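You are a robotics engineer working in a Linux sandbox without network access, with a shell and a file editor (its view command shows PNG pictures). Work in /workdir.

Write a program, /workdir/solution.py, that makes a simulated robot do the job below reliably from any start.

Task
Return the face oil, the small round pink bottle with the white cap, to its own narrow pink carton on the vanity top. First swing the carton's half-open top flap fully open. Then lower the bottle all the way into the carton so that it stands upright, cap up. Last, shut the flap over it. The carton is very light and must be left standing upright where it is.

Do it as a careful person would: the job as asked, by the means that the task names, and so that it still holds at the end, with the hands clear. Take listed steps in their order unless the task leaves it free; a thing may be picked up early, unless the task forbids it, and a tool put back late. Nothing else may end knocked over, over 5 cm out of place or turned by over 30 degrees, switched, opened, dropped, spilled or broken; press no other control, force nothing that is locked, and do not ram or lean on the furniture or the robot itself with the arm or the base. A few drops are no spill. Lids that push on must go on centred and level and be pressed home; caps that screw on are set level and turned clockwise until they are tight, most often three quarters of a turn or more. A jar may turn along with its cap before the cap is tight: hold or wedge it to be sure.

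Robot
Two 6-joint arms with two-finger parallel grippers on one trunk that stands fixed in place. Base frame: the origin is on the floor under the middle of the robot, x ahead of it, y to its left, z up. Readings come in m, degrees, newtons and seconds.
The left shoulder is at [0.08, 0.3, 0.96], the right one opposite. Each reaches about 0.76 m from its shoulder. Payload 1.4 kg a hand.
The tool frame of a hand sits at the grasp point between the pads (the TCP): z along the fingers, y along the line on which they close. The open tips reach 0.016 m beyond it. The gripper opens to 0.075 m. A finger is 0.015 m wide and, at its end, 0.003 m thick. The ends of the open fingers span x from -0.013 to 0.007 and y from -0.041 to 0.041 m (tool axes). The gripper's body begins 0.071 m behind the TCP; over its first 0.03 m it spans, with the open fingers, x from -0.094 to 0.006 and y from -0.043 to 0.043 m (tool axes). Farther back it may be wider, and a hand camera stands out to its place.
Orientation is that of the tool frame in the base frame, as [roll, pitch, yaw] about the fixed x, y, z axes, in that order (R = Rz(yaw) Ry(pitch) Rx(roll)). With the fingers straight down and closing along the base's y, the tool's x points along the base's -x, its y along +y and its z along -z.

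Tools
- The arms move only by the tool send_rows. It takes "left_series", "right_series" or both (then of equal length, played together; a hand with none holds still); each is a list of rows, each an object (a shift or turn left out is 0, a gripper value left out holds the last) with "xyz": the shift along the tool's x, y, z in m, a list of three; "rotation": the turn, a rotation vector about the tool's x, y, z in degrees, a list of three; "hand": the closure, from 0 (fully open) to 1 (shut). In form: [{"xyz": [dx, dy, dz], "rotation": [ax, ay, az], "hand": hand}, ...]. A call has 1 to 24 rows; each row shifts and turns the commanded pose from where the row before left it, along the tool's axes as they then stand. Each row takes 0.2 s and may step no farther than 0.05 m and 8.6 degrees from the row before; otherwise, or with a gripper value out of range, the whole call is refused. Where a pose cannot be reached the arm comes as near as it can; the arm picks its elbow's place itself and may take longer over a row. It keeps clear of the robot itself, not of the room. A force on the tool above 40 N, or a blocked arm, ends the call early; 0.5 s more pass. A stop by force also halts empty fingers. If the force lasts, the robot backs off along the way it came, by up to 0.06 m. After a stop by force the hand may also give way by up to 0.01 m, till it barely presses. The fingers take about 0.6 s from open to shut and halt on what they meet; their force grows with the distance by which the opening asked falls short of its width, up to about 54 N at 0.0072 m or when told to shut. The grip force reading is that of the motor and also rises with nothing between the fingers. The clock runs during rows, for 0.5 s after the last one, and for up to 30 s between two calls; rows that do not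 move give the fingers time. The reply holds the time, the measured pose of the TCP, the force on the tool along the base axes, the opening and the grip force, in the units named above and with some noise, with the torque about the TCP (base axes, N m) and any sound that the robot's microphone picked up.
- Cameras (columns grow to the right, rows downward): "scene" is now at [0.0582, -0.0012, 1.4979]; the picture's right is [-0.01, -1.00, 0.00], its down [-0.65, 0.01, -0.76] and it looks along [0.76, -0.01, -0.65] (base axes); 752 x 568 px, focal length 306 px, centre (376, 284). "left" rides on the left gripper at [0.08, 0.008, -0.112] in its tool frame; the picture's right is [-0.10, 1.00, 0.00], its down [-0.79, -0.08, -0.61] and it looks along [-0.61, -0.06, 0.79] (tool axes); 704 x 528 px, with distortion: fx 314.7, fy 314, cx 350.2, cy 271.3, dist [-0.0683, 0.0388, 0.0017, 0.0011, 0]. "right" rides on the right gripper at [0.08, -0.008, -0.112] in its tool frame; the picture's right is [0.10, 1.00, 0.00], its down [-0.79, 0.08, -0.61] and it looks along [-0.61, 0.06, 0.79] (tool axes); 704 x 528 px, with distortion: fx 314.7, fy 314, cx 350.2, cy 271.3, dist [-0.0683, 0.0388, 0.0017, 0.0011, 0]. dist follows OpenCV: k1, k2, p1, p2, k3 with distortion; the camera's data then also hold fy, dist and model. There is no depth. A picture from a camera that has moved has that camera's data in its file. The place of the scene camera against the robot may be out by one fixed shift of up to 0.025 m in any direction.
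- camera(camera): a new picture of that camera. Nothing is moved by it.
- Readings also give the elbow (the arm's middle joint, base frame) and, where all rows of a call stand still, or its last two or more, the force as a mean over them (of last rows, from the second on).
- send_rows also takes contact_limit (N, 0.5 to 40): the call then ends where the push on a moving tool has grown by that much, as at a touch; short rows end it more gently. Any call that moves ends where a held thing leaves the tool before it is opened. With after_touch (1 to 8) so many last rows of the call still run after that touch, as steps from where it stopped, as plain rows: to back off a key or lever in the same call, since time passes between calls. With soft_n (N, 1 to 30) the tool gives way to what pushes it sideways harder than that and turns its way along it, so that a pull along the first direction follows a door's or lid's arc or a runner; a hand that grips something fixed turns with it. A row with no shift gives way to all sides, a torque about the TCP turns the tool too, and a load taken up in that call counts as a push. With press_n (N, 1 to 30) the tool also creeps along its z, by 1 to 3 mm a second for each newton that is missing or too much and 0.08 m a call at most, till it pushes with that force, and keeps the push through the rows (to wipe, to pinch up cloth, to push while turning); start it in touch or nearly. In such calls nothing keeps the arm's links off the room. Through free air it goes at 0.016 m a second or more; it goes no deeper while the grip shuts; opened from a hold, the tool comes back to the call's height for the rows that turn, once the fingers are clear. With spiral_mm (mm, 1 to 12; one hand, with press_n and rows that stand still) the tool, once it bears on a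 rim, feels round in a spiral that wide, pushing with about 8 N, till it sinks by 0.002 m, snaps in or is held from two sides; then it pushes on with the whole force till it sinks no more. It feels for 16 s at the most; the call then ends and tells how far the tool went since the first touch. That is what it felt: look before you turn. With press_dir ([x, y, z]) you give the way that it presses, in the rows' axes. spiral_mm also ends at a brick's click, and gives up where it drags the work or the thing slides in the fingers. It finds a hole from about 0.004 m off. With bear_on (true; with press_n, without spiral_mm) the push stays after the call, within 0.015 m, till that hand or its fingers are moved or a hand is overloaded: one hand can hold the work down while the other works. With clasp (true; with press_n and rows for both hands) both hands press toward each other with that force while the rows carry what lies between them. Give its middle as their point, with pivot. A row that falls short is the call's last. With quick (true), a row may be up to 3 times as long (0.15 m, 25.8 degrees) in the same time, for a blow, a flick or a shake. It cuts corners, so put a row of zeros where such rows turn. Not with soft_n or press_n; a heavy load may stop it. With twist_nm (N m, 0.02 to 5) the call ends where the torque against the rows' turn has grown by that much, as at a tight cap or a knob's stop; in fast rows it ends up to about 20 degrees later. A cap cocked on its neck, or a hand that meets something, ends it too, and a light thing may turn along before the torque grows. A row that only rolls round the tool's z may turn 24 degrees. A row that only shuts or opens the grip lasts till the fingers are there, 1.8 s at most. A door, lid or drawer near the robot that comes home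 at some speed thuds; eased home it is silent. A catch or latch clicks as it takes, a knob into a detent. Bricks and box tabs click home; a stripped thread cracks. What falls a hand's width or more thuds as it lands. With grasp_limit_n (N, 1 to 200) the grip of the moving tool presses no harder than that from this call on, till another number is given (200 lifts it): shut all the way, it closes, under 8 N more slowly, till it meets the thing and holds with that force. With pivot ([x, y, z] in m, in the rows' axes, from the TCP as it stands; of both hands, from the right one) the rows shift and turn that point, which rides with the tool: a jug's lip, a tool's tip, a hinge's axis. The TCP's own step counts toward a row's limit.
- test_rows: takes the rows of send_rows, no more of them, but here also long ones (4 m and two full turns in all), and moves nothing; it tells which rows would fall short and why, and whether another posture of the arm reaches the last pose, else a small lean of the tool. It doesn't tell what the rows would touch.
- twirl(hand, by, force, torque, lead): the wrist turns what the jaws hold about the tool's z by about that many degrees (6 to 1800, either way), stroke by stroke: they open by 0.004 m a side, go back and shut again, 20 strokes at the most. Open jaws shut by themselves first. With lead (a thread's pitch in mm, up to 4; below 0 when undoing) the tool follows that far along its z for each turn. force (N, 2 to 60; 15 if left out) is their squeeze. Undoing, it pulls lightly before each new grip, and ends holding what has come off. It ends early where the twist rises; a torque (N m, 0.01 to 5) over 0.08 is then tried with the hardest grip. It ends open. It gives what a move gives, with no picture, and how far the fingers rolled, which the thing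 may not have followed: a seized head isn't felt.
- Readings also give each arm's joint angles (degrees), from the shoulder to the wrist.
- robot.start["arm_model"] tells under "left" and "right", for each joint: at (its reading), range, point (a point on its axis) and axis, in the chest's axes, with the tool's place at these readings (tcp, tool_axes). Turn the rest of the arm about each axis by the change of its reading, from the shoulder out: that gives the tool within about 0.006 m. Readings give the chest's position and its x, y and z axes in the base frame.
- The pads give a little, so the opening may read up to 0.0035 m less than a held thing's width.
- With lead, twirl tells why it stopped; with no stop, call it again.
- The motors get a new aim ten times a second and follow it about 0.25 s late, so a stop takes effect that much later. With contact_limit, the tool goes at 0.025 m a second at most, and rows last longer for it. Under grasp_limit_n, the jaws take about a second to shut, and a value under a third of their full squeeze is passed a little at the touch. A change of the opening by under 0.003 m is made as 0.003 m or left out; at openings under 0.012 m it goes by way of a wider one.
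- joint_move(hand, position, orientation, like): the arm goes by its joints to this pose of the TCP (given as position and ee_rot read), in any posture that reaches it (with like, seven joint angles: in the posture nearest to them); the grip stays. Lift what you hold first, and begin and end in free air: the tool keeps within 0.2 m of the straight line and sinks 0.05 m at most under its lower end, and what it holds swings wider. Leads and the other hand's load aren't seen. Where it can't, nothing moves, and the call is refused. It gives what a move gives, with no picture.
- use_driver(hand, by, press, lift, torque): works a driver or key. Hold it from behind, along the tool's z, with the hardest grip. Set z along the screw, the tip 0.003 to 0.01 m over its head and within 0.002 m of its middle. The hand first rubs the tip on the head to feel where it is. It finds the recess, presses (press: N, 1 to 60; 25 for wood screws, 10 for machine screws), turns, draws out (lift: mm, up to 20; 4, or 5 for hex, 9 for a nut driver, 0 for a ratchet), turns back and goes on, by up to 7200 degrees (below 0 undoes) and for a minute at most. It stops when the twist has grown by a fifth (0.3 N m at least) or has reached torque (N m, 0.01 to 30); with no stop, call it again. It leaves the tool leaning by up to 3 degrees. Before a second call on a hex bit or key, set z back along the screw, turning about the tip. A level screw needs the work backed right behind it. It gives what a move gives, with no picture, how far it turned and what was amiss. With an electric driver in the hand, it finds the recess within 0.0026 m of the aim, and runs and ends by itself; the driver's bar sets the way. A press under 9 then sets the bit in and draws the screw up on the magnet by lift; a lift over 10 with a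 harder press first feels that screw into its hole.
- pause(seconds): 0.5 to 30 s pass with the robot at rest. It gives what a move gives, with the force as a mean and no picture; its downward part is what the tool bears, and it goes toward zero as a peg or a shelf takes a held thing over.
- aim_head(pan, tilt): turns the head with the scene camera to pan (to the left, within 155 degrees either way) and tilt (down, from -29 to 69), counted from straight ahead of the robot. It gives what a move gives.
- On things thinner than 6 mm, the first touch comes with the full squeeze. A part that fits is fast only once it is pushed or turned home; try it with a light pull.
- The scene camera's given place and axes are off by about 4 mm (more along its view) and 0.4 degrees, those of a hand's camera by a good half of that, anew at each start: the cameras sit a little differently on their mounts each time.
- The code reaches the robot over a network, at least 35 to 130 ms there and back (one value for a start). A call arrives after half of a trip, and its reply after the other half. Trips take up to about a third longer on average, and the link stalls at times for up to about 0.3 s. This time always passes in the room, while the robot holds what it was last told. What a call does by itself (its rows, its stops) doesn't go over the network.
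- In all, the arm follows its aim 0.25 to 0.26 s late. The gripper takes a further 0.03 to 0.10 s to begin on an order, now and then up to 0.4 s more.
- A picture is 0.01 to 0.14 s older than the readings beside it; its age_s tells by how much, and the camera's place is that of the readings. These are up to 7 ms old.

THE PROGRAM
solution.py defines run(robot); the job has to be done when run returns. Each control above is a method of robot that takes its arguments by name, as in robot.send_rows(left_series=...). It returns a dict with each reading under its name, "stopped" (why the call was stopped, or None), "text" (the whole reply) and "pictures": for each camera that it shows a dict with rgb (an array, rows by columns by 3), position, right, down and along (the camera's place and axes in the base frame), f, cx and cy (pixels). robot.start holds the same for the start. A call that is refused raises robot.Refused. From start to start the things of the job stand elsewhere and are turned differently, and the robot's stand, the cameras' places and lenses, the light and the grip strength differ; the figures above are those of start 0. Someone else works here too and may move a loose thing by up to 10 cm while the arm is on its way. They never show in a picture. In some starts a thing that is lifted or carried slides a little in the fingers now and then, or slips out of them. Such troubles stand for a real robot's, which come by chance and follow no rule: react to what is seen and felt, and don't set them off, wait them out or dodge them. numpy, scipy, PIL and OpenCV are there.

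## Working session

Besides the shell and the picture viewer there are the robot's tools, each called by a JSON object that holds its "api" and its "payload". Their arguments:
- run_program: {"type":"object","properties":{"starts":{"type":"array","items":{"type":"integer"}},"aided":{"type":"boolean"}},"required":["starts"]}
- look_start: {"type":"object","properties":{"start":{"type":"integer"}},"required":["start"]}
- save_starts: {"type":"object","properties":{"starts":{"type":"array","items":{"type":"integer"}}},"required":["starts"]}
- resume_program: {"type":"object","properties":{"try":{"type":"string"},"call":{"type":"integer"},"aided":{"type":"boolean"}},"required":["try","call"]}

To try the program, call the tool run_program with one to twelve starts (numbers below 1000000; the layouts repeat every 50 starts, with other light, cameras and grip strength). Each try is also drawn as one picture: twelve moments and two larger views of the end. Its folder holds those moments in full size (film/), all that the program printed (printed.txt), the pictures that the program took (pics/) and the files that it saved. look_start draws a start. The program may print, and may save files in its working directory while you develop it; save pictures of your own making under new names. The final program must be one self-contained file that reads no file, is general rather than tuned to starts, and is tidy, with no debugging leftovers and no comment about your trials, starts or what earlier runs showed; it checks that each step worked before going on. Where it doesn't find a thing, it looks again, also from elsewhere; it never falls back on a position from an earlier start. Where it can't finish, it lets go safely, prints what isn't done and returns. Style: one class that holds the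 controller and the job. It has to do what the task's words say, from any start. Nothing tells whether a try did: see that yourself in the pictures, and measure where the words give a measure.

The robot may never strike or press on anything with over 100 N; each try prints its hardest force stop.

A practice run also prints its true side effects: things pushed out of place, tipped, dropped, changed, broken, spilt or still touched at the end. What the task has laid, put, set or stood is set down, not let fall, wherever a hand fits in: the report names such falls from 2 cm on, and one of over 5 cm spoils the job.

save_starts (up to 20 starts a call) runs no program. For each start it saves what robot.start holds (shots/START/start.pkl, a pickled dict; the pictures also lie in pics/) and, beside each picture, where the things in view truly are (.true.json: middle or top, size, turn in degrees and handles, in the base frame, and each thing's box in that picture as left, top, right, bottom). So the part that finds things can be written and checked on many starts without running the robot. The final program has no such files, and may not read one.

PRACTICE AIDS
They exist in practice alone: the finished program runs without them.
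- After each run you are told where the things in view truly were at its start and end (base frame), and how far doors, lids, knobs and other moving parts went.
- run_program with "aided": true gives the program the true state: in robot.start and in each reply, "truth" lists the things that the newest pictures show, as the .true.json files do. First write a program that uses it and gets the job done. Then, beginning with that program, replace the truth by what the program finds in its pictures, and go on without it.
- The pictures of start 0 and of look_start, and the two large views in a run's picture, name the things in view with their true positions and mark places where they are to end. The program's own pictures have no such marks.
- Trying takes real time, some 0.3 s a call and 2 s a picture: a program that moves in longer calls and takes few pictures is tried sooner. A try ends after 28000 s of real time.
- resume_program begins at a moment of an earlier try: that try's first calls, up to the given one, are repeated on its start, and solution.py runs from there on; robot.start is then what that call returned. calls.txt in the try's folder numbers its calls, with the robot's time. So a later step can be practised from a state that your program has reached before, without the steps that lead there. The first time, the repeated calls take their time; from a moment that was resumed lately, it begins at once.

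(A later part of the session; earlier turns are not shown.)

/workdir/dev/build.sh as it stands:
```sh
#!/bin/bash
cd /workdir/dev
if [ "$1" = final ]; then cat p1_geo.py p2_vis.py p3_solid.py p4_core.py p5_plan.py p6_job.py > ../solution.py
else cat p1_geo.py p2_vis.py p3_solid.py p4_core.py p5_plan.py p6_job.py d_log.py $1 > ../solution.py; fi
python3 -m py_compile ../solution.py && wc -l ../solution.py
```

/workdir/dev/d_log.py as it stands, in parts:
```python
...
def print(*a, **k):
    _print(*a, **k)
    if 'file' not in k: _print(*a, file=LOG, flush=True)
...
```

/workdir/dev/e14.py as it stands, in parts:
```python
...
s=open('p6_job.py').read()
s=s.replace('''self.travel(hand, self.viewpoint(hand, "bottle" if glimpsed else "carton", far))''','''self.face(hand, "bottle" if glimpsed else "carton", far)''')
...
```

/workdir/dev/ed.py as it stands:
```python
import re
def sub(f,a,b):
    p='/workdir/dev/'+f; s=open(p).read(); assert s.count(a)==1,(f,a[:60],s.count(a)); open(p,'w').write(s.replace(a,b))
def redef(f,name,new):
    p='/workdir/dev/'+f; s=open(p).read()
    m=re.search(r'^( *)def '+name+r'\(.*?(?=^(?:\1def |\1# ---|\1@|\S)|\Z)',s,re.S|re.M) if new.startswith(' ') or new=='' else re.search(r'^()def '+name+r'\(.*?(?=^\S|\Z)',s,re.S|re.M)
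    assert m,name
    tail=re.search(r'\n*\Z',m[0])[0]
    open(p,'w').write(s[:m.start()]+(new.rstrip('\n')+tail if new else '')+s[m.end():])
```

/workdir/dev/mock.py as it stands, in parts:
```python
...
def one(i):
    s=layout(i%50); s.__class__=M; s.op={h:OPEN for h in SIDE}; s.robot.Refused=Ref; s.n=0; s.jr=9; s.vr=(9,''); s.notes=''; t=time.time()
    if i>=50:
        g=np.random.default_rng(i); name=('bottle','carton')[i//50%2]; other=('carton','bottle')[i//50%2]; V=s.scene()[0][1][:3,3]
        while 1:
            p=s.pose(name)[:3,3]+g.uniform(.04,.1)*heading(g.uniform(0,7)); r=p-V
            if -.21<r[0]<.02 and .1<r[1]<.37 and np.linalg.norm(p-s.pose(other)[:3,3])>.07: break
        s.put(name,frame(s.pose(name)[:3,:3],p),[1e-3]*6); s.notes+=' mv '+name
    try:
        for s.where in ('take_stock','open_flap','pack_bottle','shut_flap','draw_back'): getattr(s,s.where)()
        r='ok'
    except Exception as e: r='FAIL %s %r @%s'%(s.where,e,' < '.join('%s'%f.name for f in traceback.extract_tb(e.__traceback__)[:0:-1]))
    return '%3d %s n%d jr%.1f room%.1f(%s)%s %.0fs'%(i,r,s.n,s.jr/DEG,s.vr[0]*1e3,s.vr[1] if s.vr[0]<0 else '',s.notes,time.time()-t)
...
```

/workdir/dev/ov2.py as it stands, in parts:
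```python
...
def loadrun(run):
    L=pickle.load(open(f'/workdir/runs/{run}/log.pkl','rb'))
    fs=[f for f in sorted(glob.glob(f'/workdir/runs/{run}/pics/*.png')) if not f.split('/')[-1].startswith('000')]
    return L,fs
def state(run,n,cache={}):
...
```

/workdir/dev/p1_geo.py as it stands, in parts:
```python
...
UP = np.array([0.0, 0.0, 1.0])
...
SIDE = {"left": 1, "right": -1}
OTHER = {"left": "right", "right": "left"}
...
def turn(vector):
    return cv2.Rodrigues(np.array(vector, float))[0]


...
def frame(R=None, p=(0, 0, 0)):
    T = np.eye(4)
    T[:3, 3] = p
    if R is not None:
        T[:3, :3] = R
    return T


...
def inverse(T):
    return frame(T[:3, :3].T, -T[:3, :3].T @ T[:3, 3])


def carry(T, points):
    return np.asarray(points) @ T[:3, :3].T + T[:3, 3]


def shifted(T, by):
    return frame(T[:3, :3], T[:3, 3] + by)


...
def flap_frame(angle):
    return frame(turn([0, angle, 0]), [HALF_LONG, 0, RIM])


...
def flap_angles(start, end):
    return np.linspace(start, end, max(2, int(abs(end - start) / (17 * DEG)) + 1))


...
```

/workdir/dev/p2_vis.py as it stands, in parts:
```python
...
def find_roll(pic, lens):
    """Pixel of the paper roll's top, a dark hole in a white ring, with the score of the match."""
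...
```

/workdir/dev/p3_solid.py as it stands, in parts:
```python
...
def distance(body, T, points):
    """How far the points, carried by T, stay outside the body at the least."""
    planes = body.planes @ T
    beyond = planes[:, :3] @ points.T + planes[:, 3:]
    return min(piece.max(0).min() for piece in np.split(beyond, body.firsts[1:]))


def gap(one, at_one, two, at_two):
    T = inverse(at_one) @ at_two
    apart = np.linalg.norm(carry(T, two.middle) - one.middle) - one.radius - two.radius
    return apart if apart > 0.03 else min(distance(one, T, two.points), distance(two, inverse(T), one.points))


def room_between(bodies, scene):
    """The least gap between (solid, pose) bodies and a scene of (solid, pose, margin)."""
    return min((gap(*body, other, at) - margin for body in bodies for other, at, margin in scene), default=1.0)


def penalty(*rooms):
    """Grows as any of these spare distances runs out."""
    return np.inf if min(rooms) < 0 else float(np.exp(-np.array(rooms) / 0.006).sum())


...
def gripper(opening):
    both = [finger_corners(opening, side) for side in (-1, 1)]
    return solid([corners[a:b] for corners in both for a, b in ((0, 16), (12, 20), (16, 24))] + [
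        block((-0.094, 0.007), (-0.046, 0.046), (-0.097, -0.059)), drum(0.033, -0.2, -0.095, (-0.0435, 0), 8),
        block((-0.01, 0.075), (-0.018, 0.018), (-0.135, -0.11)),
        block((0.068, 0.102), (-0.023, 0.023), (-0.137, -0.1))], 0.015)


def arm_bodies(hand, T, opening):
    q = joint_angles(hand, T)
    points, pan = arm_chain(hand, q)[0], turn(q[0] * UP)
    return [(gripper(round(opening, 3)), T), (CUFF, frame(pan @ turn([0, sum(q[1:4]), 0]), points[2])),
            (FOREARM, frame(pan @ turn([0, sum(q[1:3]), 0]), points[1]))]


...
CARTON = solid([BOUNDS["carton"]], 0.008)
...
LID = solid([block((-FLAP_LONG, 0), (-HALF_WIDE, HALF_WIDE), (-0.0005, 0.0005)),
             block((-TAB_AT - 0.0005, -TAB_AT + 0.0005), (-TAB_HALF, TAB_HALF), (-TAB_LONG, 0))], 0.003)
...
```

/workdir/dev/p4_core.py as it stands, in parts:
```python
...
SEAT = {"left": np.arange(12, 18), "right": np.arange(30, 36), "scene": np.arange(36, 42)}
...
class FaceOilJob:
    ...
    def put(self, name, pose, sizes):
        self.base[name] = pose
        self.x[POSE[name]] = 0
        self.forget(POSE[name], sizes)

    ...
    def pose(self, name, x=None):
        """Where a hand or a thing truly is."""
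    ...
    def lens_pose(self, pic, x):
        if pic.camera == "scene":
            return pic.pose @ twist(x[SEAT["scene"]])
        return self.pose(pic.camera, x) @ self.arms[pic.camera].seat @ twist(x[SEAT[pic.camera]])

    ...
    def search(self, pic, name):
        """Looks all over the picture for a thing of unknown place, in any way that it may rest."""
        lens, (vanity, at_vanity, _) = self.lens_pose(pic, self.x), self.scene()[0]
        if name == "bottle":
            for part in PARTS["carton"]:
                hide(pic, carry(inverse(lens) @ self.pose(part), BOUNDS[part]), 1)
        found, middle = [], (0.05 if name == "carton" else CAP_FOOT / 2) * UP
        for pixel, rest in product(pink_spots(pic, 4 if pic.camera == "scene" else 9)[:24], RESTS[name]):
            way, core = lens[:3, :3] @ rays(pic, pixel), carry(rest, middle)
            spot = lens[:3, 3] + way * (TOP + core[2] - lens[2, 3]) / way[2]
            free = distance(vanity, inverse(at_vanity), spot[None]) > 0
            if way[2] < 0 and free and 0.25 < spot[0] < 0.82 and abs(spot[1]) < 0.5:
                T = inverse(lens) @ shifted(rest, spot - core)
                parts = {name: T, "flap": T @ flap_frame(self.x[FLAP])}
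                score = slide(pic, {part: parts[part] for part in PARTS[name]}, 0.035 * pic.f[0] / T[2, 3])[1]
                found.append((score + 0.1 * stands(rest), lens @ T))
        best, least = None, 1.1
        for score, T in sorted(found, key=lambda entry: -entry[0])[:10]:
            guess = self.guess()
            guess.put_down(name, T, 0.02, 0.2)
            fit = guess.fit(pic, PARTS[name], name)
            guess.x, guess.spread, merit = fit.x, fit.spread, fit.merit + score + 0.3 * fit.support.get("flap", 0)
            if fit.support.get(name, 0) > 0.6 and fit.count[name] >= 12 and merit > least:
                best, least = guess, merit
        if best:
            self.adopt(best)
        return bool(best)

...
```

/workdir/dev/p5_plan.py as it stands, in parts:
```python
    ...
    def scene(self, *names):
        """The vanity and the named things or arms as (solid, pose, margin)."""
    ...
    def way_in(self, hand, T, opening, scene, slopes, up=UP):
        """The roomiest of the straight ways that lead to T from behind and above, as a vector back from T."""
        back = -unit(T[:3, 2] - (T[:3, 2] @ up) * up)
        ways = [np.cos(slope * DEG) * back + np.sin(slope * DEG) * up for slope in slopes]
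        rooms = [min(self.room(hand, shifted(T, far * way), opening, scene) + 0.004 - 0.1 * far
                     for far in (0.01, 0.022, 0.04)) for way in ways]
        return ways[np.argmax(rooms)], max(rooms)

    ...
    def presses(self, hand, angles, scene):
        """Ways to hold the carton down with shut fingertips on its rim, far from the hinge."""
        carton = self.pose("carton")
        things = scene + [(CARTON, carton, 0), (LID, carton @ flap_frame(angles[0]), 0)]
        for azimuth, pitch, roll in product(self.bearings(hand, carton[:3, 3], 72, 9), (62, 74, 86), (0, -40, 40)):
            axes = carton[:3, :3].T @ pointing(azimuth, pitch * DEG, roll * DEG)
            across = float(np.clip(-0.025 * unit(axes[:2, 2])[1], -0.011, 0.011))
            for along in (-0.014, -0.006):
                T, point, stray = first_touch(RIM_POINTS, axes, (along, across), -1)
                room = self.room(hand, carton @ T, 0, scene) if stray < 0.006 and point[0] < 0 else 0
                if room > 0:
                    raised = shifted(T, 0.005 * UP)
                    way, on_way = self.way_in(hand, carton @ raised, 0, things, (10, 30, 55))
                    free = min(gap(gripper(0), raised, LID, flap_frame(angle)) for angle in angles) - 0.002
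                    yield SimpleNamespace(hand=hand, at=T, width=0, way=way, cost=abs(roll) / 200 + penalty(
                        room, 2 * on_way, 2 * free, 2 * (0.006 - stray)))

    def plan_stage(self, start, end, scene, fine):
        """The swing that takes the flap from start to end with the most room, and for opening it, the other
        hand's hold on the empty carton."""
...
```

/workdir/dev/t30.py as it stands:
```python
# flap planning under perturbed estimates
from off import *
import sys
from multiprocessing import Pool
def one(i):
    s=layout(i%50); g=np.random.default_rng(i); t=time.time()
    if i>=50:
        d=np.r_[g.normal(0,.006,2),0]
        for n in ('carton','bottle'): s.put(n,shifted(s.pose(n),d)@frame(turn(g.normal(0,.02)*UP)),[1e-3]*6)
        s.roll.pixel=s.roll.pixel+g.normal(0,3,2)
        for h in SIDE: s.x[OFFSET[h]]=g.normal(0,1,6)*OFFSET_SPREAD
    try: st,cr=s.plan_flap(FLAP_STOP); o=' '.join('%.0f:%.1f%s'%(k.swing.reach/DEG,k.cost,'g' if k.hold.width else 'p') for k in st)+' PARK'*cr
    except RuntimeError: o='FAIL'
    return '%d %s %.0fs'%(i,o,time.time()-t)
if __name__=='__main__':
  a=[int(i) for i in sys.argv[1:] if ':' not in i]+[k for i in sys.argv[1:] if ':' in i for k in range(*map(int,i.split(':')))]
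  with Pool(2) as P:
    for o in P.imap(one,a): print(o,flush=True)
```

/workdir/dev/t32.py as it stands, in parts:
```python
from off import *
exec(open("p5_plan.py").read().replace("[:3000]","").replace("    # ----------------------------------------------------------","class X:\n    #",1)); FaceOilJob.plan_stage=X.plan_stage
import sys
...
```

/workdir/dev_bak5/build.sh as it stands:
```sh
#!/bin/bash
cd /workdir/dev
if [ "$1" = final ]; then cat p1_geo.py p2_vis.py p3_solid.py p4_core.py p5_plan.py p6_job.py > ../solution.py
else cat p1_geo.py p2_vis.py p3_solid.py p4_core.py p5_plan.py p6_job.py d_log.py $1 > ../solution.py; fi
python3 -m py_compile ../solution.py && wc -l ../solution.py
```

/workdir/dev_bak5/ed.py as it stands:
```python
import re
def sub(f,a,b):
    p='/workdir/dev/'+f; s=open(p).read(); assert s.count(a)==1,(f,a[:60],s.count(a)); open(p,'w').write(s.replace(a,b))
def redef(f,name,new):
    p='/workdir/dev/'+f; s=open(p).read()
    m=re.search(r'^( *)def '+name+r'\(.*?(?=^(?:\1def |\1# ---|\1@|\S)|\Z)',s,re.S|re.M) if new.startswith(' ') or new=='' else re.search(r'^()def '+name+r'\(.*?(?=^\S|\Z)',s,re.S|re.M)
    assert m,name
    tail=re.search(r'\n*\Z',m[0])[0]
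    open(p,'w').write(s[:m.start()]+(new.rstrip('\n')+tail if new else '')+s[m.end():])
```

```bash
cd /workdir/dev; pkill -f t32.py; cat > e17.py <<'EOF'
from ed import *
redef('p3_solid.py', 'distance', '''def distances(body, T, points):
    """How far each of the points, carried by T, stays outside the body at the least."""
    planes = body.planes @ T
    beyond = planes[:, :3] @ points.T + planes[:, 3:]
    return np.min([piece.max(0) for piece in np.split(beyond, body.firsts[1:])], 0)
''')
sub('p3_solid.py', '''    return apart if apart > 0.03 else min(distance(one, T, two.points), distance(two, inverse(T), one.points))''',
'''    if apart > 0.03:
        return apart
    return min(distances(one, T, two.points).min(), distances(two, inverse(T), one.points).min())''')
sub('p4_core.py', '''free = distance(vanity, inverse(at_vanity), spot[None]) > 0''', '''free = distances(vanity, inverse(at_vanity), spot[None])[0] > 0''')
redef('p5_plan.py', 'plan_stage', '''    def pairings(self, hand, angles, scene, fine):
        """This hand's swings with the holds that the other hand keeps on the empty carton while the flap opens,
        each pair with the least that it can cost, as a few points of the swinging hand tell."""
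        if angles[-1] < angles[0]:
            return [(swing.cost, None, swing) for swing in self.swings(hand, angles, scene, fine)]
        holds = [hold for kind in (self.holds, self.presses) for hold in kind(OTHER[hand], angles, scene)
                 if hold.cost < np.inf]
        swings, pairs = list(self.swings(hand, angles, scene, fine)) if holds else [], []
        probes = np.array([carry(swing.poses[end], gripper(0).points[::8]) for swing in swings for end in (0, -1)])
        for hold in holds if swings else []:
            apart = distances(gripper(hold.width), inverse(self.pose("carton") @ hold.at), probes.reshape(-1, 3))
            pairs += [(swing.cost + hold.cost + 2 * penalty(room), hold, swing)
                      for swing, room in zip(swings, apart.reshape(len(swings), -1).min(1) - 0.004) if room > 0]
        return pairs

    def plan_stage(self, start, end, scene, fine):
        """The swing, and the hold if any, that take the flap from start to end with the most room."""
        carton, best = self.pose("carton"), SimpleNamespace(cost=np.inf)
        pairs = [pair for hand in SIDE for pair in self.pairings(hand, flap_angles(start, end), scene, fine)]
        for least, hold, swing in sorted(pairs, key=lambda pair: pair[0])[:3000]:
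            if least >= best.cost:
                break
            other = [(*body, 0.004) for body in arm_bodies(hold.hand, carton @ hold.at, hold.width)] if hold else []
            cost = own = swing.cost + (hold.cost if hold else 0)
            for T in swing.poses:
                if cost < best.cost:
                    cost = max(cost, own + 2 * penalty(room_between([(gripper(0), T)], other)))
            if cost < best.cost:
                things = scene + other + [(CARTON, carton, 0), (LID, carton @ flap_frame(start), 0)]
                way, on_way = self.way_in(swing.hand, swing.poses[0], 0, things, (0, 20, 45, 70))
                plan = SimpleNamespace(cost=cost + penalty(2 * on_way), hold=hold, swing=swing, way=way)
                best = min(best, plan, key=cost_of)
        return best
''')
EOF
python3 e17.py; grep -n 'distance(' p*.py d_log.py; ./build.sh; (timeout 570 python3 t31.py 46 > a.out 2>&1 &) ; timeout 570 python3 t30.py 96 ; cat a.out
```

```text
1818 ../solution.py
96 160:4.4p 117s
46 0 160 4.3 right 0 1.2 (  46 86   0)  swing 1.2 ( -28 91  96) (-0.027, 0.0143) 12s
46 0 84 4.3 right 0 1.2 (  46 86   0)  swing 1.2 ( -28 91  96) (-0.027, 0.0143) 8s
46 1 160 2.7 right 0 0.6 (  49 86   0) (-0.019, 1, array([18. , 20. ,  5.5, 11.2])) swing 1.0 ( -22 91  24) (-0.027, 0.0143) 35s
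46 1 84 2.7 right 0 0.6 (  49 86   0) (-0.019, 1, array([18. , 20. ,  5.5, 11.2])) swing 1.0 ( -22 91  24) (-0.027, 0.0143) 35s
```

```bash
cd /workdir/dev; python3 - <<'EOF'
from ed import *
sub('p5_plan.py', '''for along in (-0.014, -0.006):''', '''for along in (-0.014, -0.006, -0.019):''')
sub('p5_plan.py', '''                    way, on_way = self.way_in(hand, carton @ raised, 0, things, (10, 30, 55))
                    free = min(gap(gripper(0), raised, LID, flap_frame(angle)) for angle in angles) - 0.002
                    yield SimpleNamespace(hand=hand, at=T, width=0, way=way, cost=abs(roll) / 200 + penalty(
                        room, 2 * on_way, 2 * free, 2 * (0.006 - stray)))
''', '''                    free = min(gap(gripper(0), raised, LID, flap_frame(angle)) for angle in angles) - 0.002
                    if free > 0:
                        way, on_way = self.way_in(hand, carton @ raised, 0, things, (10, 30, 55))
                        cost = abs(roll) / 200 + penalty(room, 2 * on_way, 2 * free, 2 * (0.006 - stray))
                        yield SimpleNamespace(hand=hand, at=T, width=0, way=way, cost=cost)
''')
sub('mock.py', '''    if i>=50:
''', '''    if i>=200:
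        g=np.random.default_rng(i); d=np.r_[g.normal(0,.006,2),0]
        for n in ('carton','bottle'): s.put(n,shifted(s.pose(n),d)@frame(turn(g.normal(0,.02)*UP)),[1e-3]*6)
        s.roll.pixel=s.roll.pixel+g.normal(0,3,2)
    elif i>=50:
''')
EOF
./build.sh; nohup python3 mock.py 200:250 50:150 > mock.out 2>&1 &
sleep 5
```

```text
1819 ../solution.py
```

{"api": "run_program", "payload": {"starts": [166,146,127,128,140,147], "aided": true}}

```text
start 166: the program ran to its end; ended at 324 s after 125 calls; force stops 0; side effects: none; picture: runs/032_start166/film.png
truly, at the start (base frame, m): face oil box flap middle [0.592, 0.137, 1.009], turned to 45.0 degrees (shut 0.0, open 160.0); face oil bottle middle [0.522, 0.03, 0.922], turned -84.0 degrees; oil box top [0.589, 0.135, 0.882], turned -66.0 degrees; mirror cord middle [0.441, -0.417, 0.887]; mirror light knob middle [0.509, -0.315, 0.918], turned to 0.0 degrees (shut 0.0, open 90.0); makeup mirror middle [0.538, -0.358, 1.03], turned -146.0 degrees; tissue box middle [0.466, -0.53, 0.936], turned -90.0 degrees; right vanity drawer middle [0.572, -0.333, 0.752], slid to 0.0 (shut 0.0, open 0.36); mirror plug middle [0.592, -0.451, 0.888], turned -108.0 degrees; face oil box middle [0.589, 0.135, 0.936], turned -66.0 degrees; cat toy pack middle [0.556, -0.538, 0.964], turned -98.0 degrees; face oil cap middle [0.522, 0.03, 0.971], turned -84.0 degrees; catnip tube middle [0.6, -0.503, 0.938], turned -120.0 degrees; rose mist bottle middle [0.664, -0.342, 0.933], turned -125.0 degrees; paper towel roll middle [0.635, -0.2, 1.021], turned 110.0 degrees; makeup mirror head middle [0.538, -0.358, 1.173], turned to 37.0 degrees (shut -20.0, open 200.0)
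truly, at the end (base frame, m): face oil box flap middle [0.592, 0.137, 1.009], turned to 45.0 degrees (shut 0.0, open 160.0); face oil bottle middle [0.522, 0.03, 0.922], turned -84.0 degrees; oil box top [0.589, 0.135, 0.882], turned -66.0 degrees; makeup mirror head middle [0.538, -0.358, 1.173], turned to 37.0 degrees (shut -20.0, open 200.0); mirror light knob middle [0.509, -0.315, 0.918], turned to 0.0 degrees (shut 0.0, open 90.0); mirror cord middle [0.441, -0.417, 0.887]; makeup mirror middle [0.538, -0.358, 1.03], turned -146.0 degrees; night light middle [0.379, -0.582, 1.218], turned 180.0 degrees; tissue box middle [0.466, -0.53, 0.936], turned -90.0 degrees; face oil cap middle [0.522, 0.03, 0.971], turned -84.0 degrees; face oil box middle [0.589, 0.135, 0.936], turned -66.0 degrees; paper towel roll middle [0.635, -0.2, 1.021], turned 110.0 degrees; catnip cap middle [0.6, -0.503, 0.994], turned -120.0 degrees; rose mist cap middle [0.664, -0.342, 0.992], turned -125.0 degrees; mirror plug middle [0.592, -0.451, 0.888], turned -108.0 degrees; cat toy pack middle [0.556, -0.538, 0.964], turned -98.0 degrees
truly, parts that move: face oil box flap turns from 0 (shut) to 160 (open) degrees: 45 at the start, 45 to 45 on the way, 45 at the end; mirror light knob turns from 0 (shut) to 90 (open) degrees: 0 at the start, 0 to 0 on the way, 0 at the end; right vanity drawer slides from 0 (shut) to 360 (open) mm: 0 at the start, 0 to 0 on the way, 0 at the end; makeup mirror head turns from -20 (shut) to 200 (open) degrees: 37 at the start, 37 to 37 on the way, 37 at the end; cold tap lever turns from 0 (shut) to 75 (open) degrees: 0 at the start, 0 to 0 on the way, 0 at the end; hot tap lever turns from 0 (shut) to 75 (open) degrees: 0 at the start, 0 to 0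 on the way, 0 at the end; night light switch slides from 0 (shut) to 10 (open) mm: 0 at the start, 0 to 0 on the way, 0 at the end; black body mist spray button slides from 0 (shut) to 5 (open) mm: -0 at the start, -0 to -0 on the way, -0 at the end
While opening the flap: the hands can't get at the flap.
While opening the flap: the right hand has no clear way.
While opening the flap: the right hand has no clear way.
While opening the flap: the right hand has no clear way.
While opening the flap: the right hand has no clear way.
While opening the flap: the right hand has no clear way.
While opening the flap: the hands can't get at the flap.
While opening the flap: the right hand has no clear way.
Not done: opening the flap, lowering the bottle into the carton, shutting the flap.

start 146: the program ran to its end; ended at 384 s after 205 calls; force stops 0; side effects: none; picture: runs/032_start146/film.png
truly, at the start (base frame, m): face oil box flap middle [0.642, -0.093, 1.009], turned to 45.0 degrees (shut 0.0, open 160.0); face oil bottle middle [0.426, 0.016, 0.922], turned 179.0 degrees; oil box top [0.642, -0.097, 0.882], turned 4.0 degrees; mirror light knob middle [0.509, -0.415, 0.918], turned to 0.0 degrees (shut 0.0, open 90.0); mirror cord middle [0.441, -0.517, 0.887]; makeup mirror middle [0.538, -0.458, 1.03], turned -146.0 degrees; face oil cap middle [0.426, 0.016, 0.971], turned 179.0 degrees; right vanity drawer middle [0.572, -0.433, 0.752], slid to 0.0 (shut 0.0, open 0.36); paper towel roll middle [0.635, -0.3, 1.021], turned 110.0 degrees; tissue box middle [0.466, -0.63, 0.936], turned -90.0 degrees; mirror plug middle [0.592, -0.551, 0.888], turned -108.0 degrees; rose mist bottle middle [0.664, -0.442, 0.933], turned -125.0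 degrees; pink lotion bottle middle [0.688, -0.214, 0.937], turned -96.0 degrees; face oil box middle [0.642, -0.097, 0.936], turned 4.0 degrees; rose mist cap middle [0.664, -0.442, 0.992], turned -125.0 degrees; makeup mirror head middle [0.538, -0.458, 1.173], turned to 37.0 degrees (shut -20.0, open 200.0)
truly, at the end (base frame, m): face oil box flap middle [0.642, -0.1, 0.991], turned to -0.0 degrees (shut 0.0, open 160.0); oil box top [0.642, -0.097, 0.882], turned 2.0 degrees; mirror light knob middle [0.509, -0.415, 0.918], turned to 0.0 degrees (shut 0.0, open 90.0); makeup mirror head middle [0.538, -0.458, 1.173], turned to 37.0 degrees (shut -20.0, open 200.0); mirror cord middle [0.441, -0.517, 0.887]; makeup mirror middle [0.538, -0.458, 1.03], turned -146.0 degrees; paper towel roll middle [0.635, -0.3, 1.021], turned 110.0 degrees; pink lotion spray button middle [0.688, -0.214, 1.006], slid to -0.0 (shut 0.0, open 0.005); pink lotion cap middle [0.688, -0.214, 0.998], turned -96.0 degrees; tissue box middle [0.466, -0.63, 0.936], turned -90.0 degrees; rose mist cap middle [0.664, -0.442, 0.992], turned -125.0 degrees; face oil box middle [0.642, -0.097, 0.936], turned 2.0 degrees
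truly, parts that move: face oil box flap turns from 0 (shut) to 160 (open) degrees: 45 at the start, -0 to 160 on the way, -0 at the end; mirror light knob turns from 0 (shut) to 90 (open) degrees: 0 at the start, 0 to 0 on the way, 0 at the end; right vanity drawer slides from 0 (shut) to 360 (open) mm: 0 at the start, 0 to 0 on the way, 0 at the end; makeup mirror head turns from -20 (shut) to 200 (open) degrees: 37 at the start, 37 to 37 on the way, 37 at the end; pink lotion spray button slides from 0 (shut) to 5 (open) mm: -0 at the start, -0 to -0 on the way, -0 at the end; black body mist spray button slides from 0 (shut) to 5 (open) mm: -0 at the start, -0 to -0 on the way, -0 at the end; hair mist spray button slides from 0 (shut) to 5 (open) mm: -0 at the start, -0 to -0 on the way, -0 at the end
Done.

start 127: the program ran to its end; ended at 460 s after 234 calls; force stops 0; side effects: none; picture: runs/032_start127/film.png
truly, at the start (base frame, m): face oil box flap middle [0.613, -0.108, 1.009], turned to 45.0 degrees (shut 0.0, open 160.0); face oil bottle middle [0.496, -0.047, 0.922], turned -19.0 degrees; oil box top [0.616, -0.111, 0.882], turned 44.0 degrees; mirror cord middle [0.441, -0.467, 0.887]; makeup mirror middle [0.538, -0.408, 1.03], turned -146.0 degrees; right vanity drawer middle [0.572, -0.383, 0.752], slid to 0.0 (shut 0.0, open 0.36); tissue box middle [0.466, -0.58, 0.936], turned -90.0 degrees; face oil cap middle [0.496, -0.047, 0.971], turned -19.0 degrees; mirror plug middle [0.592, -0.501, 0.888], turned -108.0 degrees; paper towel roll middle [0.635, -0.25, 1.021], turned 110.0 degrees; face oil box middle [0.616, -0.111, 0.936], turned 44.0 degrees; rose mist bottle middle [0.664, -0.392, 0.933], turned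 -125.0 degrees; cat toy pack middle [0.556, -0.588, 0.964], turned -98.0 degrees; rose mist cap middle [0.664, -0.392, 0.992], turned -125.0 degrees; makeup mirror head middle [0.538, -0.408, 1.173], turned to 37.0 degrees (shut -20.0, open 200.0); catnip tube middle [0.6, -0.553, 0.938], turned -120.0 degrees
truly, at the end (base frame, m): face oil box flap middle [0.618, -0.115, 0.991], turned to -0.0 degrees (shut 0.0, open 160.0); oil box top [0.616, -0.113, 0.882], turned 44.0 degrees; mirror light knob middle [0.509, -0.365, 0.918], turned to 0.0 degrees (shut 0.0, open 90.0); makeup mirror head middle [0.538, -0.408, 1.173], turned to 37.0 degrees (shut -20.0, open 200.0); mirror cord middle [0.441, -0.467, 0.887]; makeup mirror middle [0.538, -0.408, 1.03], turned -146.0 degrees; paper towel roll middle [0.635, -0.25, 1.021], turned 110.0 degrees; tissue box middle [0.466, -0.58, 0.936], turned -90.0 degrees; face oil box middle [0.616, -0.113, 0.936], turned 44.0 degrees; night light middle [0.379, -0.632, 1.218], turned 180.0 degrees; rose mist cap middle [0.664, -0.392, 0.992], turned -125.0 degrees; pink lotion spray button middle [0.688, -0.164, 1.006], slid to -0.0 (shut 0.0, open 0.005); pink lotion cap middle [0.688, -0.164, 0.998], turned -96.0 degrees; rose mist bottle middle [0.664, -0.392, 0.933], turned -125.0 degrees; mirror plug middle [0.592, -0.501, 0.888], turned -108.0 degrees; catnip cap middle [0.6, -0.553, 0.994], turned -120.0 degrees
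truly, parts that move: face oil box flap turns from 0 (shut) to 160 (open) degrees: 45 at the start, -0 to 160 on the way, -0 at the end; right vanity drawer slides from 0 (shut) to 360 (open) mm: 0 at the start, 0 to 0 on the way, 0 at the end; makeup mirror head turns from -20 (shut) to 200 (open) degrees: 37 at the start, 37 to 37 on the way, 37 at the end; pink lotion spray button slides from 0 (shut) to 5 (open) mm: -0 at the start, -0 to -0 on the way, -0 at the end; eye wash box flap turns from 0 (shut) to 160 (open) degrees: -0 at the start, -0 to -0 on the way, -0 at the end; black body mist spray button slides from 0 (shut) to 5 (open) mm: -0 at the start, -0 to -0 on the way, -0 at the end; mirror light knob turns from 0 (shut) to 90 (open) degrees: 0 at the start, 0 to 0 on the way, 0 at the end; hair mist spray button slides from 0 (shut) to 5 (open) mm: -0 at the start, -0 to -0 on the way, -0 at the end
Done.

start 128: the program ran to its end; ended at 518 s after 255 calls; force stops 0; side effects: none; picture: runs/032_start128/film.png
truly, at the start (base frame, m): face oil box flap middle [0.593, -0.004, 1.009], turned to 45.0 degrees (shut 0.0, open 160.0); face oil bottle middle [0.454, 0.051, 0.922], turned -59.0 degrees; oil box top [0.597, -0.006, 0.882], turned 66.0 degrees; mirror cord middle [0.391, -0.417, 0.887]; makeup mirror middle [0.488, -0.358, 1.03], turned -146.0 degrees; right vanity drawer middle [0.522, -0.333, 0.752], slid to 0.0 (shut 0.0, open 0.36); face oil cap middle [0.454, 0.051, 0.971], turned -59.0 degrees; tissue box middle [0.416, -0.53, 0.936], turned -90.0 degrees; mirror plug middle [0.542, -0.451, 0.888], turned -108.0 degrees; paper towel roll middle [0.585, -0.2, 1.021], turned 110.0 degrees; rose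 mist bottle middle [0.614, -0.342, 0.933], turned -125.0 degrees; rose mist cap middle [0.614, -0.342, 0.992], turned -125.0 degrees; cat toy pack middle [0.506, -0.538, 0.964], turned -98.0 degrees; makeup mirror head middle [0.488, -0.358, 1.173], turned to 37.0 degrees (shut -20.0, open 200.0); catnip tube middle [0.55, -0.503, 0.938], turned -120.0 degrees; eye wash box middle [0.656, -0.308, 0.936], turned -95.0 degrees
truly, at the end (base frame, m): face oil box flap middle [0.601, -0.005, 0.991], turned to -0.0 degrees (shut 0.0, open 160.0); oil box top [0.598, -0.003, 0.882], turned 63.0 degrees; makeup mirror head middle [0.488, -0.358, 1.173], turned to 37.0 degrees (shut -20.0, open 200.0); mirror light knob middle [0.459, -0.315, 0.918], turned to 0.0 degrees (shut 0.0, open 90.0); mirror cord middle [0.391, -0.417, 0.887]; makeup mirror middle [0.488, -0.358, 1.03], turned -146.0 degrees; paper towel roll middle [0.585, -0.2, 1.021], turned 110.0 degrees; tissue box middle [0.416, -0.53, 0.936], turned -90.0 degrees; rose mist cap middle [0.614, -0.342, 0.992], turned -125.0 degrees; catnip cap middle [0.55, -0.503, 0.994], turned -120.0 degrees; mirror plug middle [0.542, -0.451, 0.888], turned -108.0 degrees; rose mist bottle middle [0.614, -0.342, 0.933], turned -125.0 degrees; catnip tube middle [0.55, -0.503, 0.938], turned -120.0 degrees; cat toy pack middle [0.506, -0.538, 0.964], turned -98.0 degrees; eye wash box flap middle [0.653, -0.308, 0.991], turned to -0.0 degrees (shut 0.0, open 160.0); pink lotion spray button middle [0.638, -0.114, 1.006], slid to -0.0 (shut 0.0, open 0.005)
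truly, parts that move: face oil box flap turns from 0 (shut) to 160 (open) degrees: 45 at the start, -0 to 155.2 on the way, -0 at the end; right vanity drawer slides from 0 (shut) to 360 (open) mm: 0 at the start, 0 to 0 on the way, 0 at the end; makeup mirror head turns from -20 (shut) to 200 (open) degrees: 37 at the start, 37 to 37 on the way, 37 at the end; eye wash box flap turns from 0 (shut) to 160 (open) degrees: -0 at the start, -0 to -0 on the way, -0 at the end; pink lotion spray button slides from 0 (shut) to 5 (open) mm: -0 at the start, -0 to -0 on the way, -0 at the end; mirror light knob turns from 0 (shut) to 90 (open) degrees: 0 at the start, 0 to 0 on the way, 0 at the end; black body mist spray button slides from 0 (shut) to 5 (open) mm: -0 at the start, -0 to -0 on the way, -0 at the end; hair mist spray button slides from 0 (shut) to 5 (open) mm: -0 at the start, -0 to -0 on the way, -0 at the end
While opening the flap: the left arm was stopped: stopped in row 11 (left hand): the held thing left the tool; the commanded pose is now the measured one.
Done.

start 140: the program ran to its end; ended at 454 s after 235 calls; force stops 0; side effects: none; picture: runs/032_start140/film.png
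truly, at the start (base frame, m): face oil box flap middle [0.59, -0.111, 1.009], turned to 45.0 degrees (shut 0.0, open 160.0); face oil bottle middle [0.624, -0.038, 0.922], turned 11.0 degrees; oil box top [0.592, -0.114, 0.882], turned 29.0 degrees; mirror cord middle [0.441, -0.467, 0.887]; makeup mirror middle [0.538, -0.408, 1.03], turned -146.0 degrees; right vanity drawer middle [0.572, -0.383, 0.752], slid to 0.0 (shut 0.0, open 0.36); tissue box middle [0.466, -0.58, 0.936], turned -90.0 degrees; face oil box middle [0.592, -0.114, 0.936], turned 29.0 degrees; mirror plug middle [0.592, -0.501, 0.888], turned -108.0 degrees; paper towel roll middle [0.635, -0.25, 1.021], turned 110.0 degrees; rose mist bottle middle [0.664, -0.392, 0.933], turned -125.0 degrees; cat toy pack middle [0.556, -0.588, 0.964], turned -98.0 degrees; rose mist cap middle [0.664, -0.392, 0.992], turned -125.0 degrees; makeup mirror head middle [0.538, -0.408, 1.173], turned to 37.0 degrees (shut -20.0, open 200.0); catnip tube middle [0.6, -0.553, 0.938], turned -120.0 degrees; eye wash box middle [0.706, -0.358, 0.936], turned -95.0 degrees
truly, at the end (base frame, m): face oil box flap middle [0.593, -0.119, 0.991], turned to -0.0 degrees (shut 0.0, open 160.0); oil box top [0.592, -0.116, 0.882], turned 29.0 degrees; mirror light knob middle [0.509, -0.365, 0.918], turned to 0.0 degrees (shut 0.0, open 90.0); makeup mirror head middle [0.538, -0.408, 1.173], turned to 37.0 degrees (shut -20.0, open 200.0); mirror cord middle [0.441, -0.467, 0.887]; makeup mirror middle [0.538, -0.408, 1.03], turned -146.0 degrees; paper towel roll middle [0.635, -0.25, 1.021], turned 110.0 degrees; face oil box middle [0.592, -0.116, 0.936], turned 29.0 degrees; tissue box middle [0.466, -0.58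, 0.936], turned -90.0 degrees; night light middle [0.379, -0.632, 1.218], turned 180.0 degrees; rose mist cap middle [0.664, -0.392, 0.992], turned -125.0 degrees; pink lotion spray button middle [0.688, -0.164, 1.006], slid to -0.0 (shut 0.0, open 0.005); pink lotion cap middle [0.688, -0.164, 0.998], turned -96.0 degrees; rose mist bottle middle [0.664, -0.392, 0.933], turned -125.0 degrees; mirror plug middle [0.592, -0.501, 0.888], turned -108.0 degrees; catnip cap middle [0.6, -0.553, 0.994], turned -120.0 degrees
truly, parts that move: face oil box flap turns from 0 (shut) to 160 (open) degrees: 45 at the start, -0 to 160 on the way, -0 at the end; right vanity drawer slides from 0 (shut) to 360 (open) mm: 0 at the start, 0 to 0 on the way, 0 at the end; makeup mirror head turns from -20 (shut) to 200 (open) degrees: 37 at the start, 37 to 37 on the way, 37 at the end; eye wash box flap turns from 0 (shut) to 160 (open) degrees: -0 at the start, -0 to -0 on the way, -0 at the end; pink lotion spray button slides from 0 (shut) to 5 (open) mm: -0 at the start, -0 to -0 on the way, -0 at the end; black body mist spray button slides from 0 (shut) to 5 (open) mm: -0 at the start, -0 to -0 on the way, -0 at the end; mirror light knob turns from 0 (shut) to 90 (open) degrees: 0 at the start, 0 to 0 on the way, 0 at the end; hair mist spray button slides from 0 (shut) to 5 (open) mm: -0 at the start, -0 to -0 on the way, -0 at the end
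Done.

start 147: the program ran to its end; ended at 485 s after 247 calls; force stops 0; side effects: none; picture: runs/032_start147/film.png
truly, at the start (base frame, m): face oil box flap middle [0.577, 0.096, 1.009], turned to 45.0 degrees (shut 0.0, open 160.0); face oil bottle middle [0.5, 0.064, 0.922], turned 5.0 degrees; oil box top [0.58, 0.094, 0.882], turned 57.0 degrees; mirror cord middle [0.391, -0.367, 0.887]; mirror light knob middle [0.459, -0.265, 0.918], turned to 0.0 degrees (shut 0.0, open 90.0); makeup mirror middle [0.488, -0.308, 1.03], turned -146.0 degrees; right vanity drawer middle [0.522, -0.283, 0.752], slid to 0.0 (shut 0.0, open 0.36); tissue box middle [0.416, -0.48, 0.936], turned -90.0 degrees; mirror plug middle [0.542, -0.401, 0.888], turned -108.0 degrees; face oil cap middle [0.5, 0.064, 0.971], turned 5.0 degrees; rose mist bottle middle [0.614, -0.292, 0.933], turned -125.0 degrees; cat toy pack middle [0.506, -0.488, 0.964], turned -98.0 degrees; catnip tube middle [0.55, -0.453, 0.938], turned -120.0 degrees; paper towel roll middle [0.585, -0.15, 1.021], turned 110.0 degrees; rose mist cap middle [0.614, -0.292, 0.992], turned -125.0 degrees; face oil box middle [0.58, 0.094, 0.936], turned 57.0 degrees
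truly, at the end (base frame, m): face oil box flap middle [0.583, 0.091, 0.991], turned to -0.0 degrees (shut 0.0, open 160.0); oil box top [0.581, 0.093, 0.882], turned 57.0 degrees; makeup mirror head middle [0.488, -0.308, 1.173], turned to 37.0 degrees (shut -20.0, open 200.0); mirror light knob middle [0.459, -0.265, 0.918], turned to 0.0 degrees (shut 0.0, open 90.0); mirror cord middle [0.391, -0.367, 0.887]; makeup mirror middle [0.488, -0.308, 1.03], turned -146.0 degrees; tissue box middle [0.416, -0.48, 0.936], turned -90.0 degrees; paper towel roll middle [0.585, -0.15, 1.021], turned 110.0 degrees; catnip cap middle [0.55, -0.453, 0.994], turned -120.0 degrees; rose mist cap middle [0.614, -0.292, 0.992], turned -125.0 degrees; mirror plug middle [0.542, -0.401, 0.888], turned -108.0 degrees; cat toy pack middle [0.506, -0.488, 0.964], turned -98.0 degrees; catnip tube middle [0.55, -0.453, 0.938], turned -120.0 degrees; rose mist bottle middle [0.614, -0.292, 0.933], turned -125.0 degrees; micellar water cap middle [0.6, -0.455, 1.0], turned -120.0 degrees; face oil box middle [0.581, 0.093, 0.936], turned 57.0 degrees
truly, parts that move: face oil box flap turns from 0 (shut) to 160 (open) degrees: 45 at the start, -0 to 160 on the way, -0 at the end; mirror light knob turns from 0 (shut) to 90 (open) degrees: 0 at the start, 0 to 0 on the way, 0 at the end; right vanity drawer slides from 0 (shut) to 360 (open) mm: 0 at the start, 0 to 0 on the way, 0 at the end; makeup mirror head turns from -20 (shut) to 200 (open) degrees: 37 at the start, 37 to 37 on the way, 37 at the end; black body mist spray button slides from 0 (shut) to 5 (open) mm: -0 at the start, -0 to -0 on the way, -0 at the end; pink lotion spray button slides from 0 (shut) to 5 (open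) mm: -0 at the start, -0 to -0 on the way, -0 at the end; eye wash box flap turns from 0 (shut) to 160 (open) degrees: -0 at the start, -0 to -0 on the way, -0 at the end; hair mist spray button slides from 0 (shut) to 5 (open) mm: -0 at the start, -0 to -0 on the way, -0 at the end
Done.
```

```bash
cd /workdir/dev; python3 v.py 032_start166 0 36 'squeeze' | cut -c1-180; python3 v.py 032_start128 0 1000 'squeeze' | grep -n 'PLAN\|read_flap\|>> ' | cut -c1-170 | head -50; cat > t33.py <<'EOF'
from ov2 import *
for run in sys.argv[1:]:
    s,pic,e=state(run,1); px,sc=find_roll(pic,s.lens_pose(pic,s.x)); L,fs=loadrun(run)
    t=[k['truth']['paper towel roll']['centre'] for k in L if 'paper towel roll' in k['truth']][0]
    s.roll=SimpleNamespace(pic=pic,pixel=px); a=s.scene()[0][1][:2,3]; s.x=L[min(9,len(L)-1)]['x']; b=s.scene()[0][1][:2,3]
    print(run,px.round(),round(sc,2),((a-t[:2])*1e3).round(),((b-t[:2])*1e3).round(),(s.x[SEAT['scene']]*1e3).round())
EOF
python3 t33.py $(cd ../runs; ls -d 032* 031*)
```

```text
c0 >> get_ready
c9 search#2 c fl 45/45 box+49+7 -0° @589,135,24 t0
c9 find#2 scene c fl 45/45 box+49+7 -0° @589,135,24 t0
c10 search#3 b fl 45/45 box+49+7 -0° @589,135,24 t0 bot+45+5+0 z0 t0/0
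c10 find#3 scene b fl 45/45 box+49+7 -0° @589,135,24 t0 bot+45+5+0 z0 t0/0
c10 route L 1 [0.456 .28 1.032] (-39 62 0) doubt .0144
c12 find#4 L c fl 45/45 box+16+10 +3° @589,135,24 t0 bot+21+7+0 z0 t0/0
c12 route R 4 [0.259 .133 1.053] (3 62 0) doubt .0122
c17 find#5 R c fl 46/45 box+9+6 +2° @589,135,24 t0 bot+13+4+0 z0 t0/0
c17 route L 3 [0.475 .236 1.11 ] (-40 40 0) doubt .0031
c20 route R 4 [ .482 -0.073 1.107] (63 50 0) doubt .0039
c29 read_flap#8 True {'carton': 99, 'flap': 31} fl 45/45 box+4+3 +1° @589,135,24 t0 bot+5+3+0 z0 t0/0
c29 >> find_bottle
c29 route L 3 [0.297 .156 1.1 ] (-30 50 0) doubt .0010
c33 find#9 L b fl 45/45 box+2+5 +1° @589,135,24 t0 bot+4+4+0 z0 t0/0
c33 >> open_flap
c33 PLAN flap cinf 
c33 PLAN flap cinf 
c33 PLAN flap cinf 
c33 PLAN flap cinf 
While opening the flap: the hands can't get at the flap.
c33 >> recover
c36 go R [ .5067 -0.0975 1.1106] miss [-0. -0.6 -2.1] F [-6.7, -0.7, -5.7]
c36 route L 1 [0.28 .27 1.08] (-10 30 0) doubt .0013
1:c0 >> get_ready
12:c20 read_flap#8 True {'carton': 185, 'flap': 47} fl 46/45 box-3+0 -0° @597,-6,156 t0 bot-3+1+0 z0 t0/0
13:c20 >> find_bottle
16:c22 >> open_flap
17:c22 PLAN flap cinf 
18:c22 PLAN flap c5.4 66 c2.7 grip(180 68 0) push L(120 84 -80) ; 160 c1.5 press(129 86 -40) push R(-109 97 -0)
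19:c22 >> park_bottle
20:c22 PLAN park c4.2 (array([0.386, .003, .88 ]), array([0., ., 1.]))
21:c22 >> pick_bottle
22:c22 PLAN pick c0.0 L (-20 52 0) in bottle (-20 52 0) open .05
36:c39 >> set_bottle_down
40:c40 >> recover
51:c55 read_flap#22 True {'carton': 180, 'flap': 42} fl 46/45 box-3+2 +0° @597,-6,156 t0 bot-3+1+0 z0 t0/0
52:c55 >> find_bottle
55:c58 >> open_flap
56:c58 PLAN flap c5.5 66 c2.8 grip(180 68 0) push L(120 84 -80) ; 160 c1.5 press(129 86 -40) push R(-109 97 -0)
57:c58 PLAN flap c5.4 66 c2.7 grip(180 68 0) push L(120 84 -80) ; 160 c1.5 press(129 86 -40) push R(-109 97 -0)
59:c59 >> hold_carton
68:c71 >> push_flap
81:c87 >> release_carton
86:c101 read_flap#36 True {'carton': 173, 'flap': 23} fl 64/63 box-1+5 -0° @598,-6,156 t0 bot-2+3+0 z0 t0/0
87:c101 PLAN flap c2.2 160 c1.6 press(130 86 -40) push R(-127 58 -0)
89:c103 >> hold_carton
102:c116 >> push_flap
124:c142 >> release_carton
130:c154 read_flap#53 True {'carton': 160, 'flap': 35} fl 156/155 box-2+6 +1° @598,-5,153 t0 bot-2+3+0 z0 t0/0
131:c154 >> pack_bottle
132:c154 >> open_flap
133:c154 PLAN pick c3.4 R (67 70 0) in bottle (67 70 0) open .05
134:c154 >> pick_bottle
135:c154 PLAN pick c3.4 R (67 70 0) in bottle (67 70 0) open .05
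149:c170 >> lower_bottle
180:c211 >> shut_flap
181:c211 PLAN flap c1.3 0 c0.7 push L(178 84 0)
185:c215 >> push_flap
210:c249 read_flap#101 True {'carton': 155, 'flap': 9} fl 0/-0 box-1+6 +0° @598,-3,153 t0
031_start113 [576. 176.] 0.7 [-17.  -6.] [-4. 13.] [-12.  -8.  15.   3.  -2.  -6.]
031_start118 [443. 156.] 0.72 [ 1. 18.] [ 3. -5.] [18. -2.  6.  2.  7.  6.]
031_start121 [482. 148.] 0.73 [13.  0.] [-5. -0.] [ 0.  9. -1.  1.  3.  5.]
031_start160 [461. 154.] 0.73 [-7. -6.] [-1. -3.] [-4. -3. -0.  1.  1. -1.]
031_start161 [442. 169.] 0.73 [1. 6.] [0. 1.] [ 8. -0.  6.  1. -1. -4.]
031_start166 [297. 231.] 0.71 [-235.  296.] [-247.  297.] [-0.  9. -2.  1. -3.  0.]
032_start127 [499. 162.] 0.7 [1. 2.] [-12.  -6.] [  1.  12. -13.   2.   5.   8.]
032_start128 [511. 153.] 0.74 [ -1. -12.] [-4.  3.] [-13.   0.  -0.  -3.  -0.  -3.]
032_start140 [509. 148.] 0.7 [1. 6.] [-6.  7.] [ 3.  3.  2. -2. -1. -3.]
032_start146 [561. 136.] 0.7 [  9. -16.] [3. 9.] [-14.   2.   6.   2.  -7.  -3.]
032_start147 [456. 176.] 0.73 [  7. -10.] [-0.  1.] [-9.  3.  2. -1.  0.  1.]
032_start166 [297. 231.] 0.7 [-235.  296.] [-249.  300.] [-2. 10. -3.  0. -7. -3.]
```

```bash
cd /workdir/dev; grep -c . mock.out; grep FAIL mock.out | head -30; tail -3 mock.out; ps aux | grep mock | head; wc -l p*.py
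```

```text
150
 61 FAIL shut_flap RuntimeError('the right hand has no clear way') @route < travel < face < view < shut_flap n51 jr10.4 room7.8() mv carton f2.7 drop16 f1.4 17s
 79 FAIL pack_bottle RuntimeError('no grip on the bottle is within reach') @pick_bottle < pack_bottle n28 jr9.8 room4.1() mv carton f3.3 4s
 87 FAIL open_flap RuntimeError("the hands can't get at the flap") @plan_flap < open_flap n6 jr11.1 room19.4() mv carton finf finf finf finf 265s
147 ok n97 jr9.6 room5.0() mv bottle f5.3 f4.7 f1.3 drop16 f1.3 36s
148 ok n69 jr10.4 room7.1() mv bottle f3.1 drop13 f1.5 11s
149 ok n67 jr1.8 room12.9() mv bottle f2.1 drop14 f1.7 10s
agent     8208  0.0  0.0   4320  2676 ?        S    05:22   0:00 grep mock
  189 p1_geo.py
  305 p2_vis.py
  143 p3_solid.py
  385 p4_core.py
  318 p5_plan.py
  375 p6_job.py
 1715 total
```

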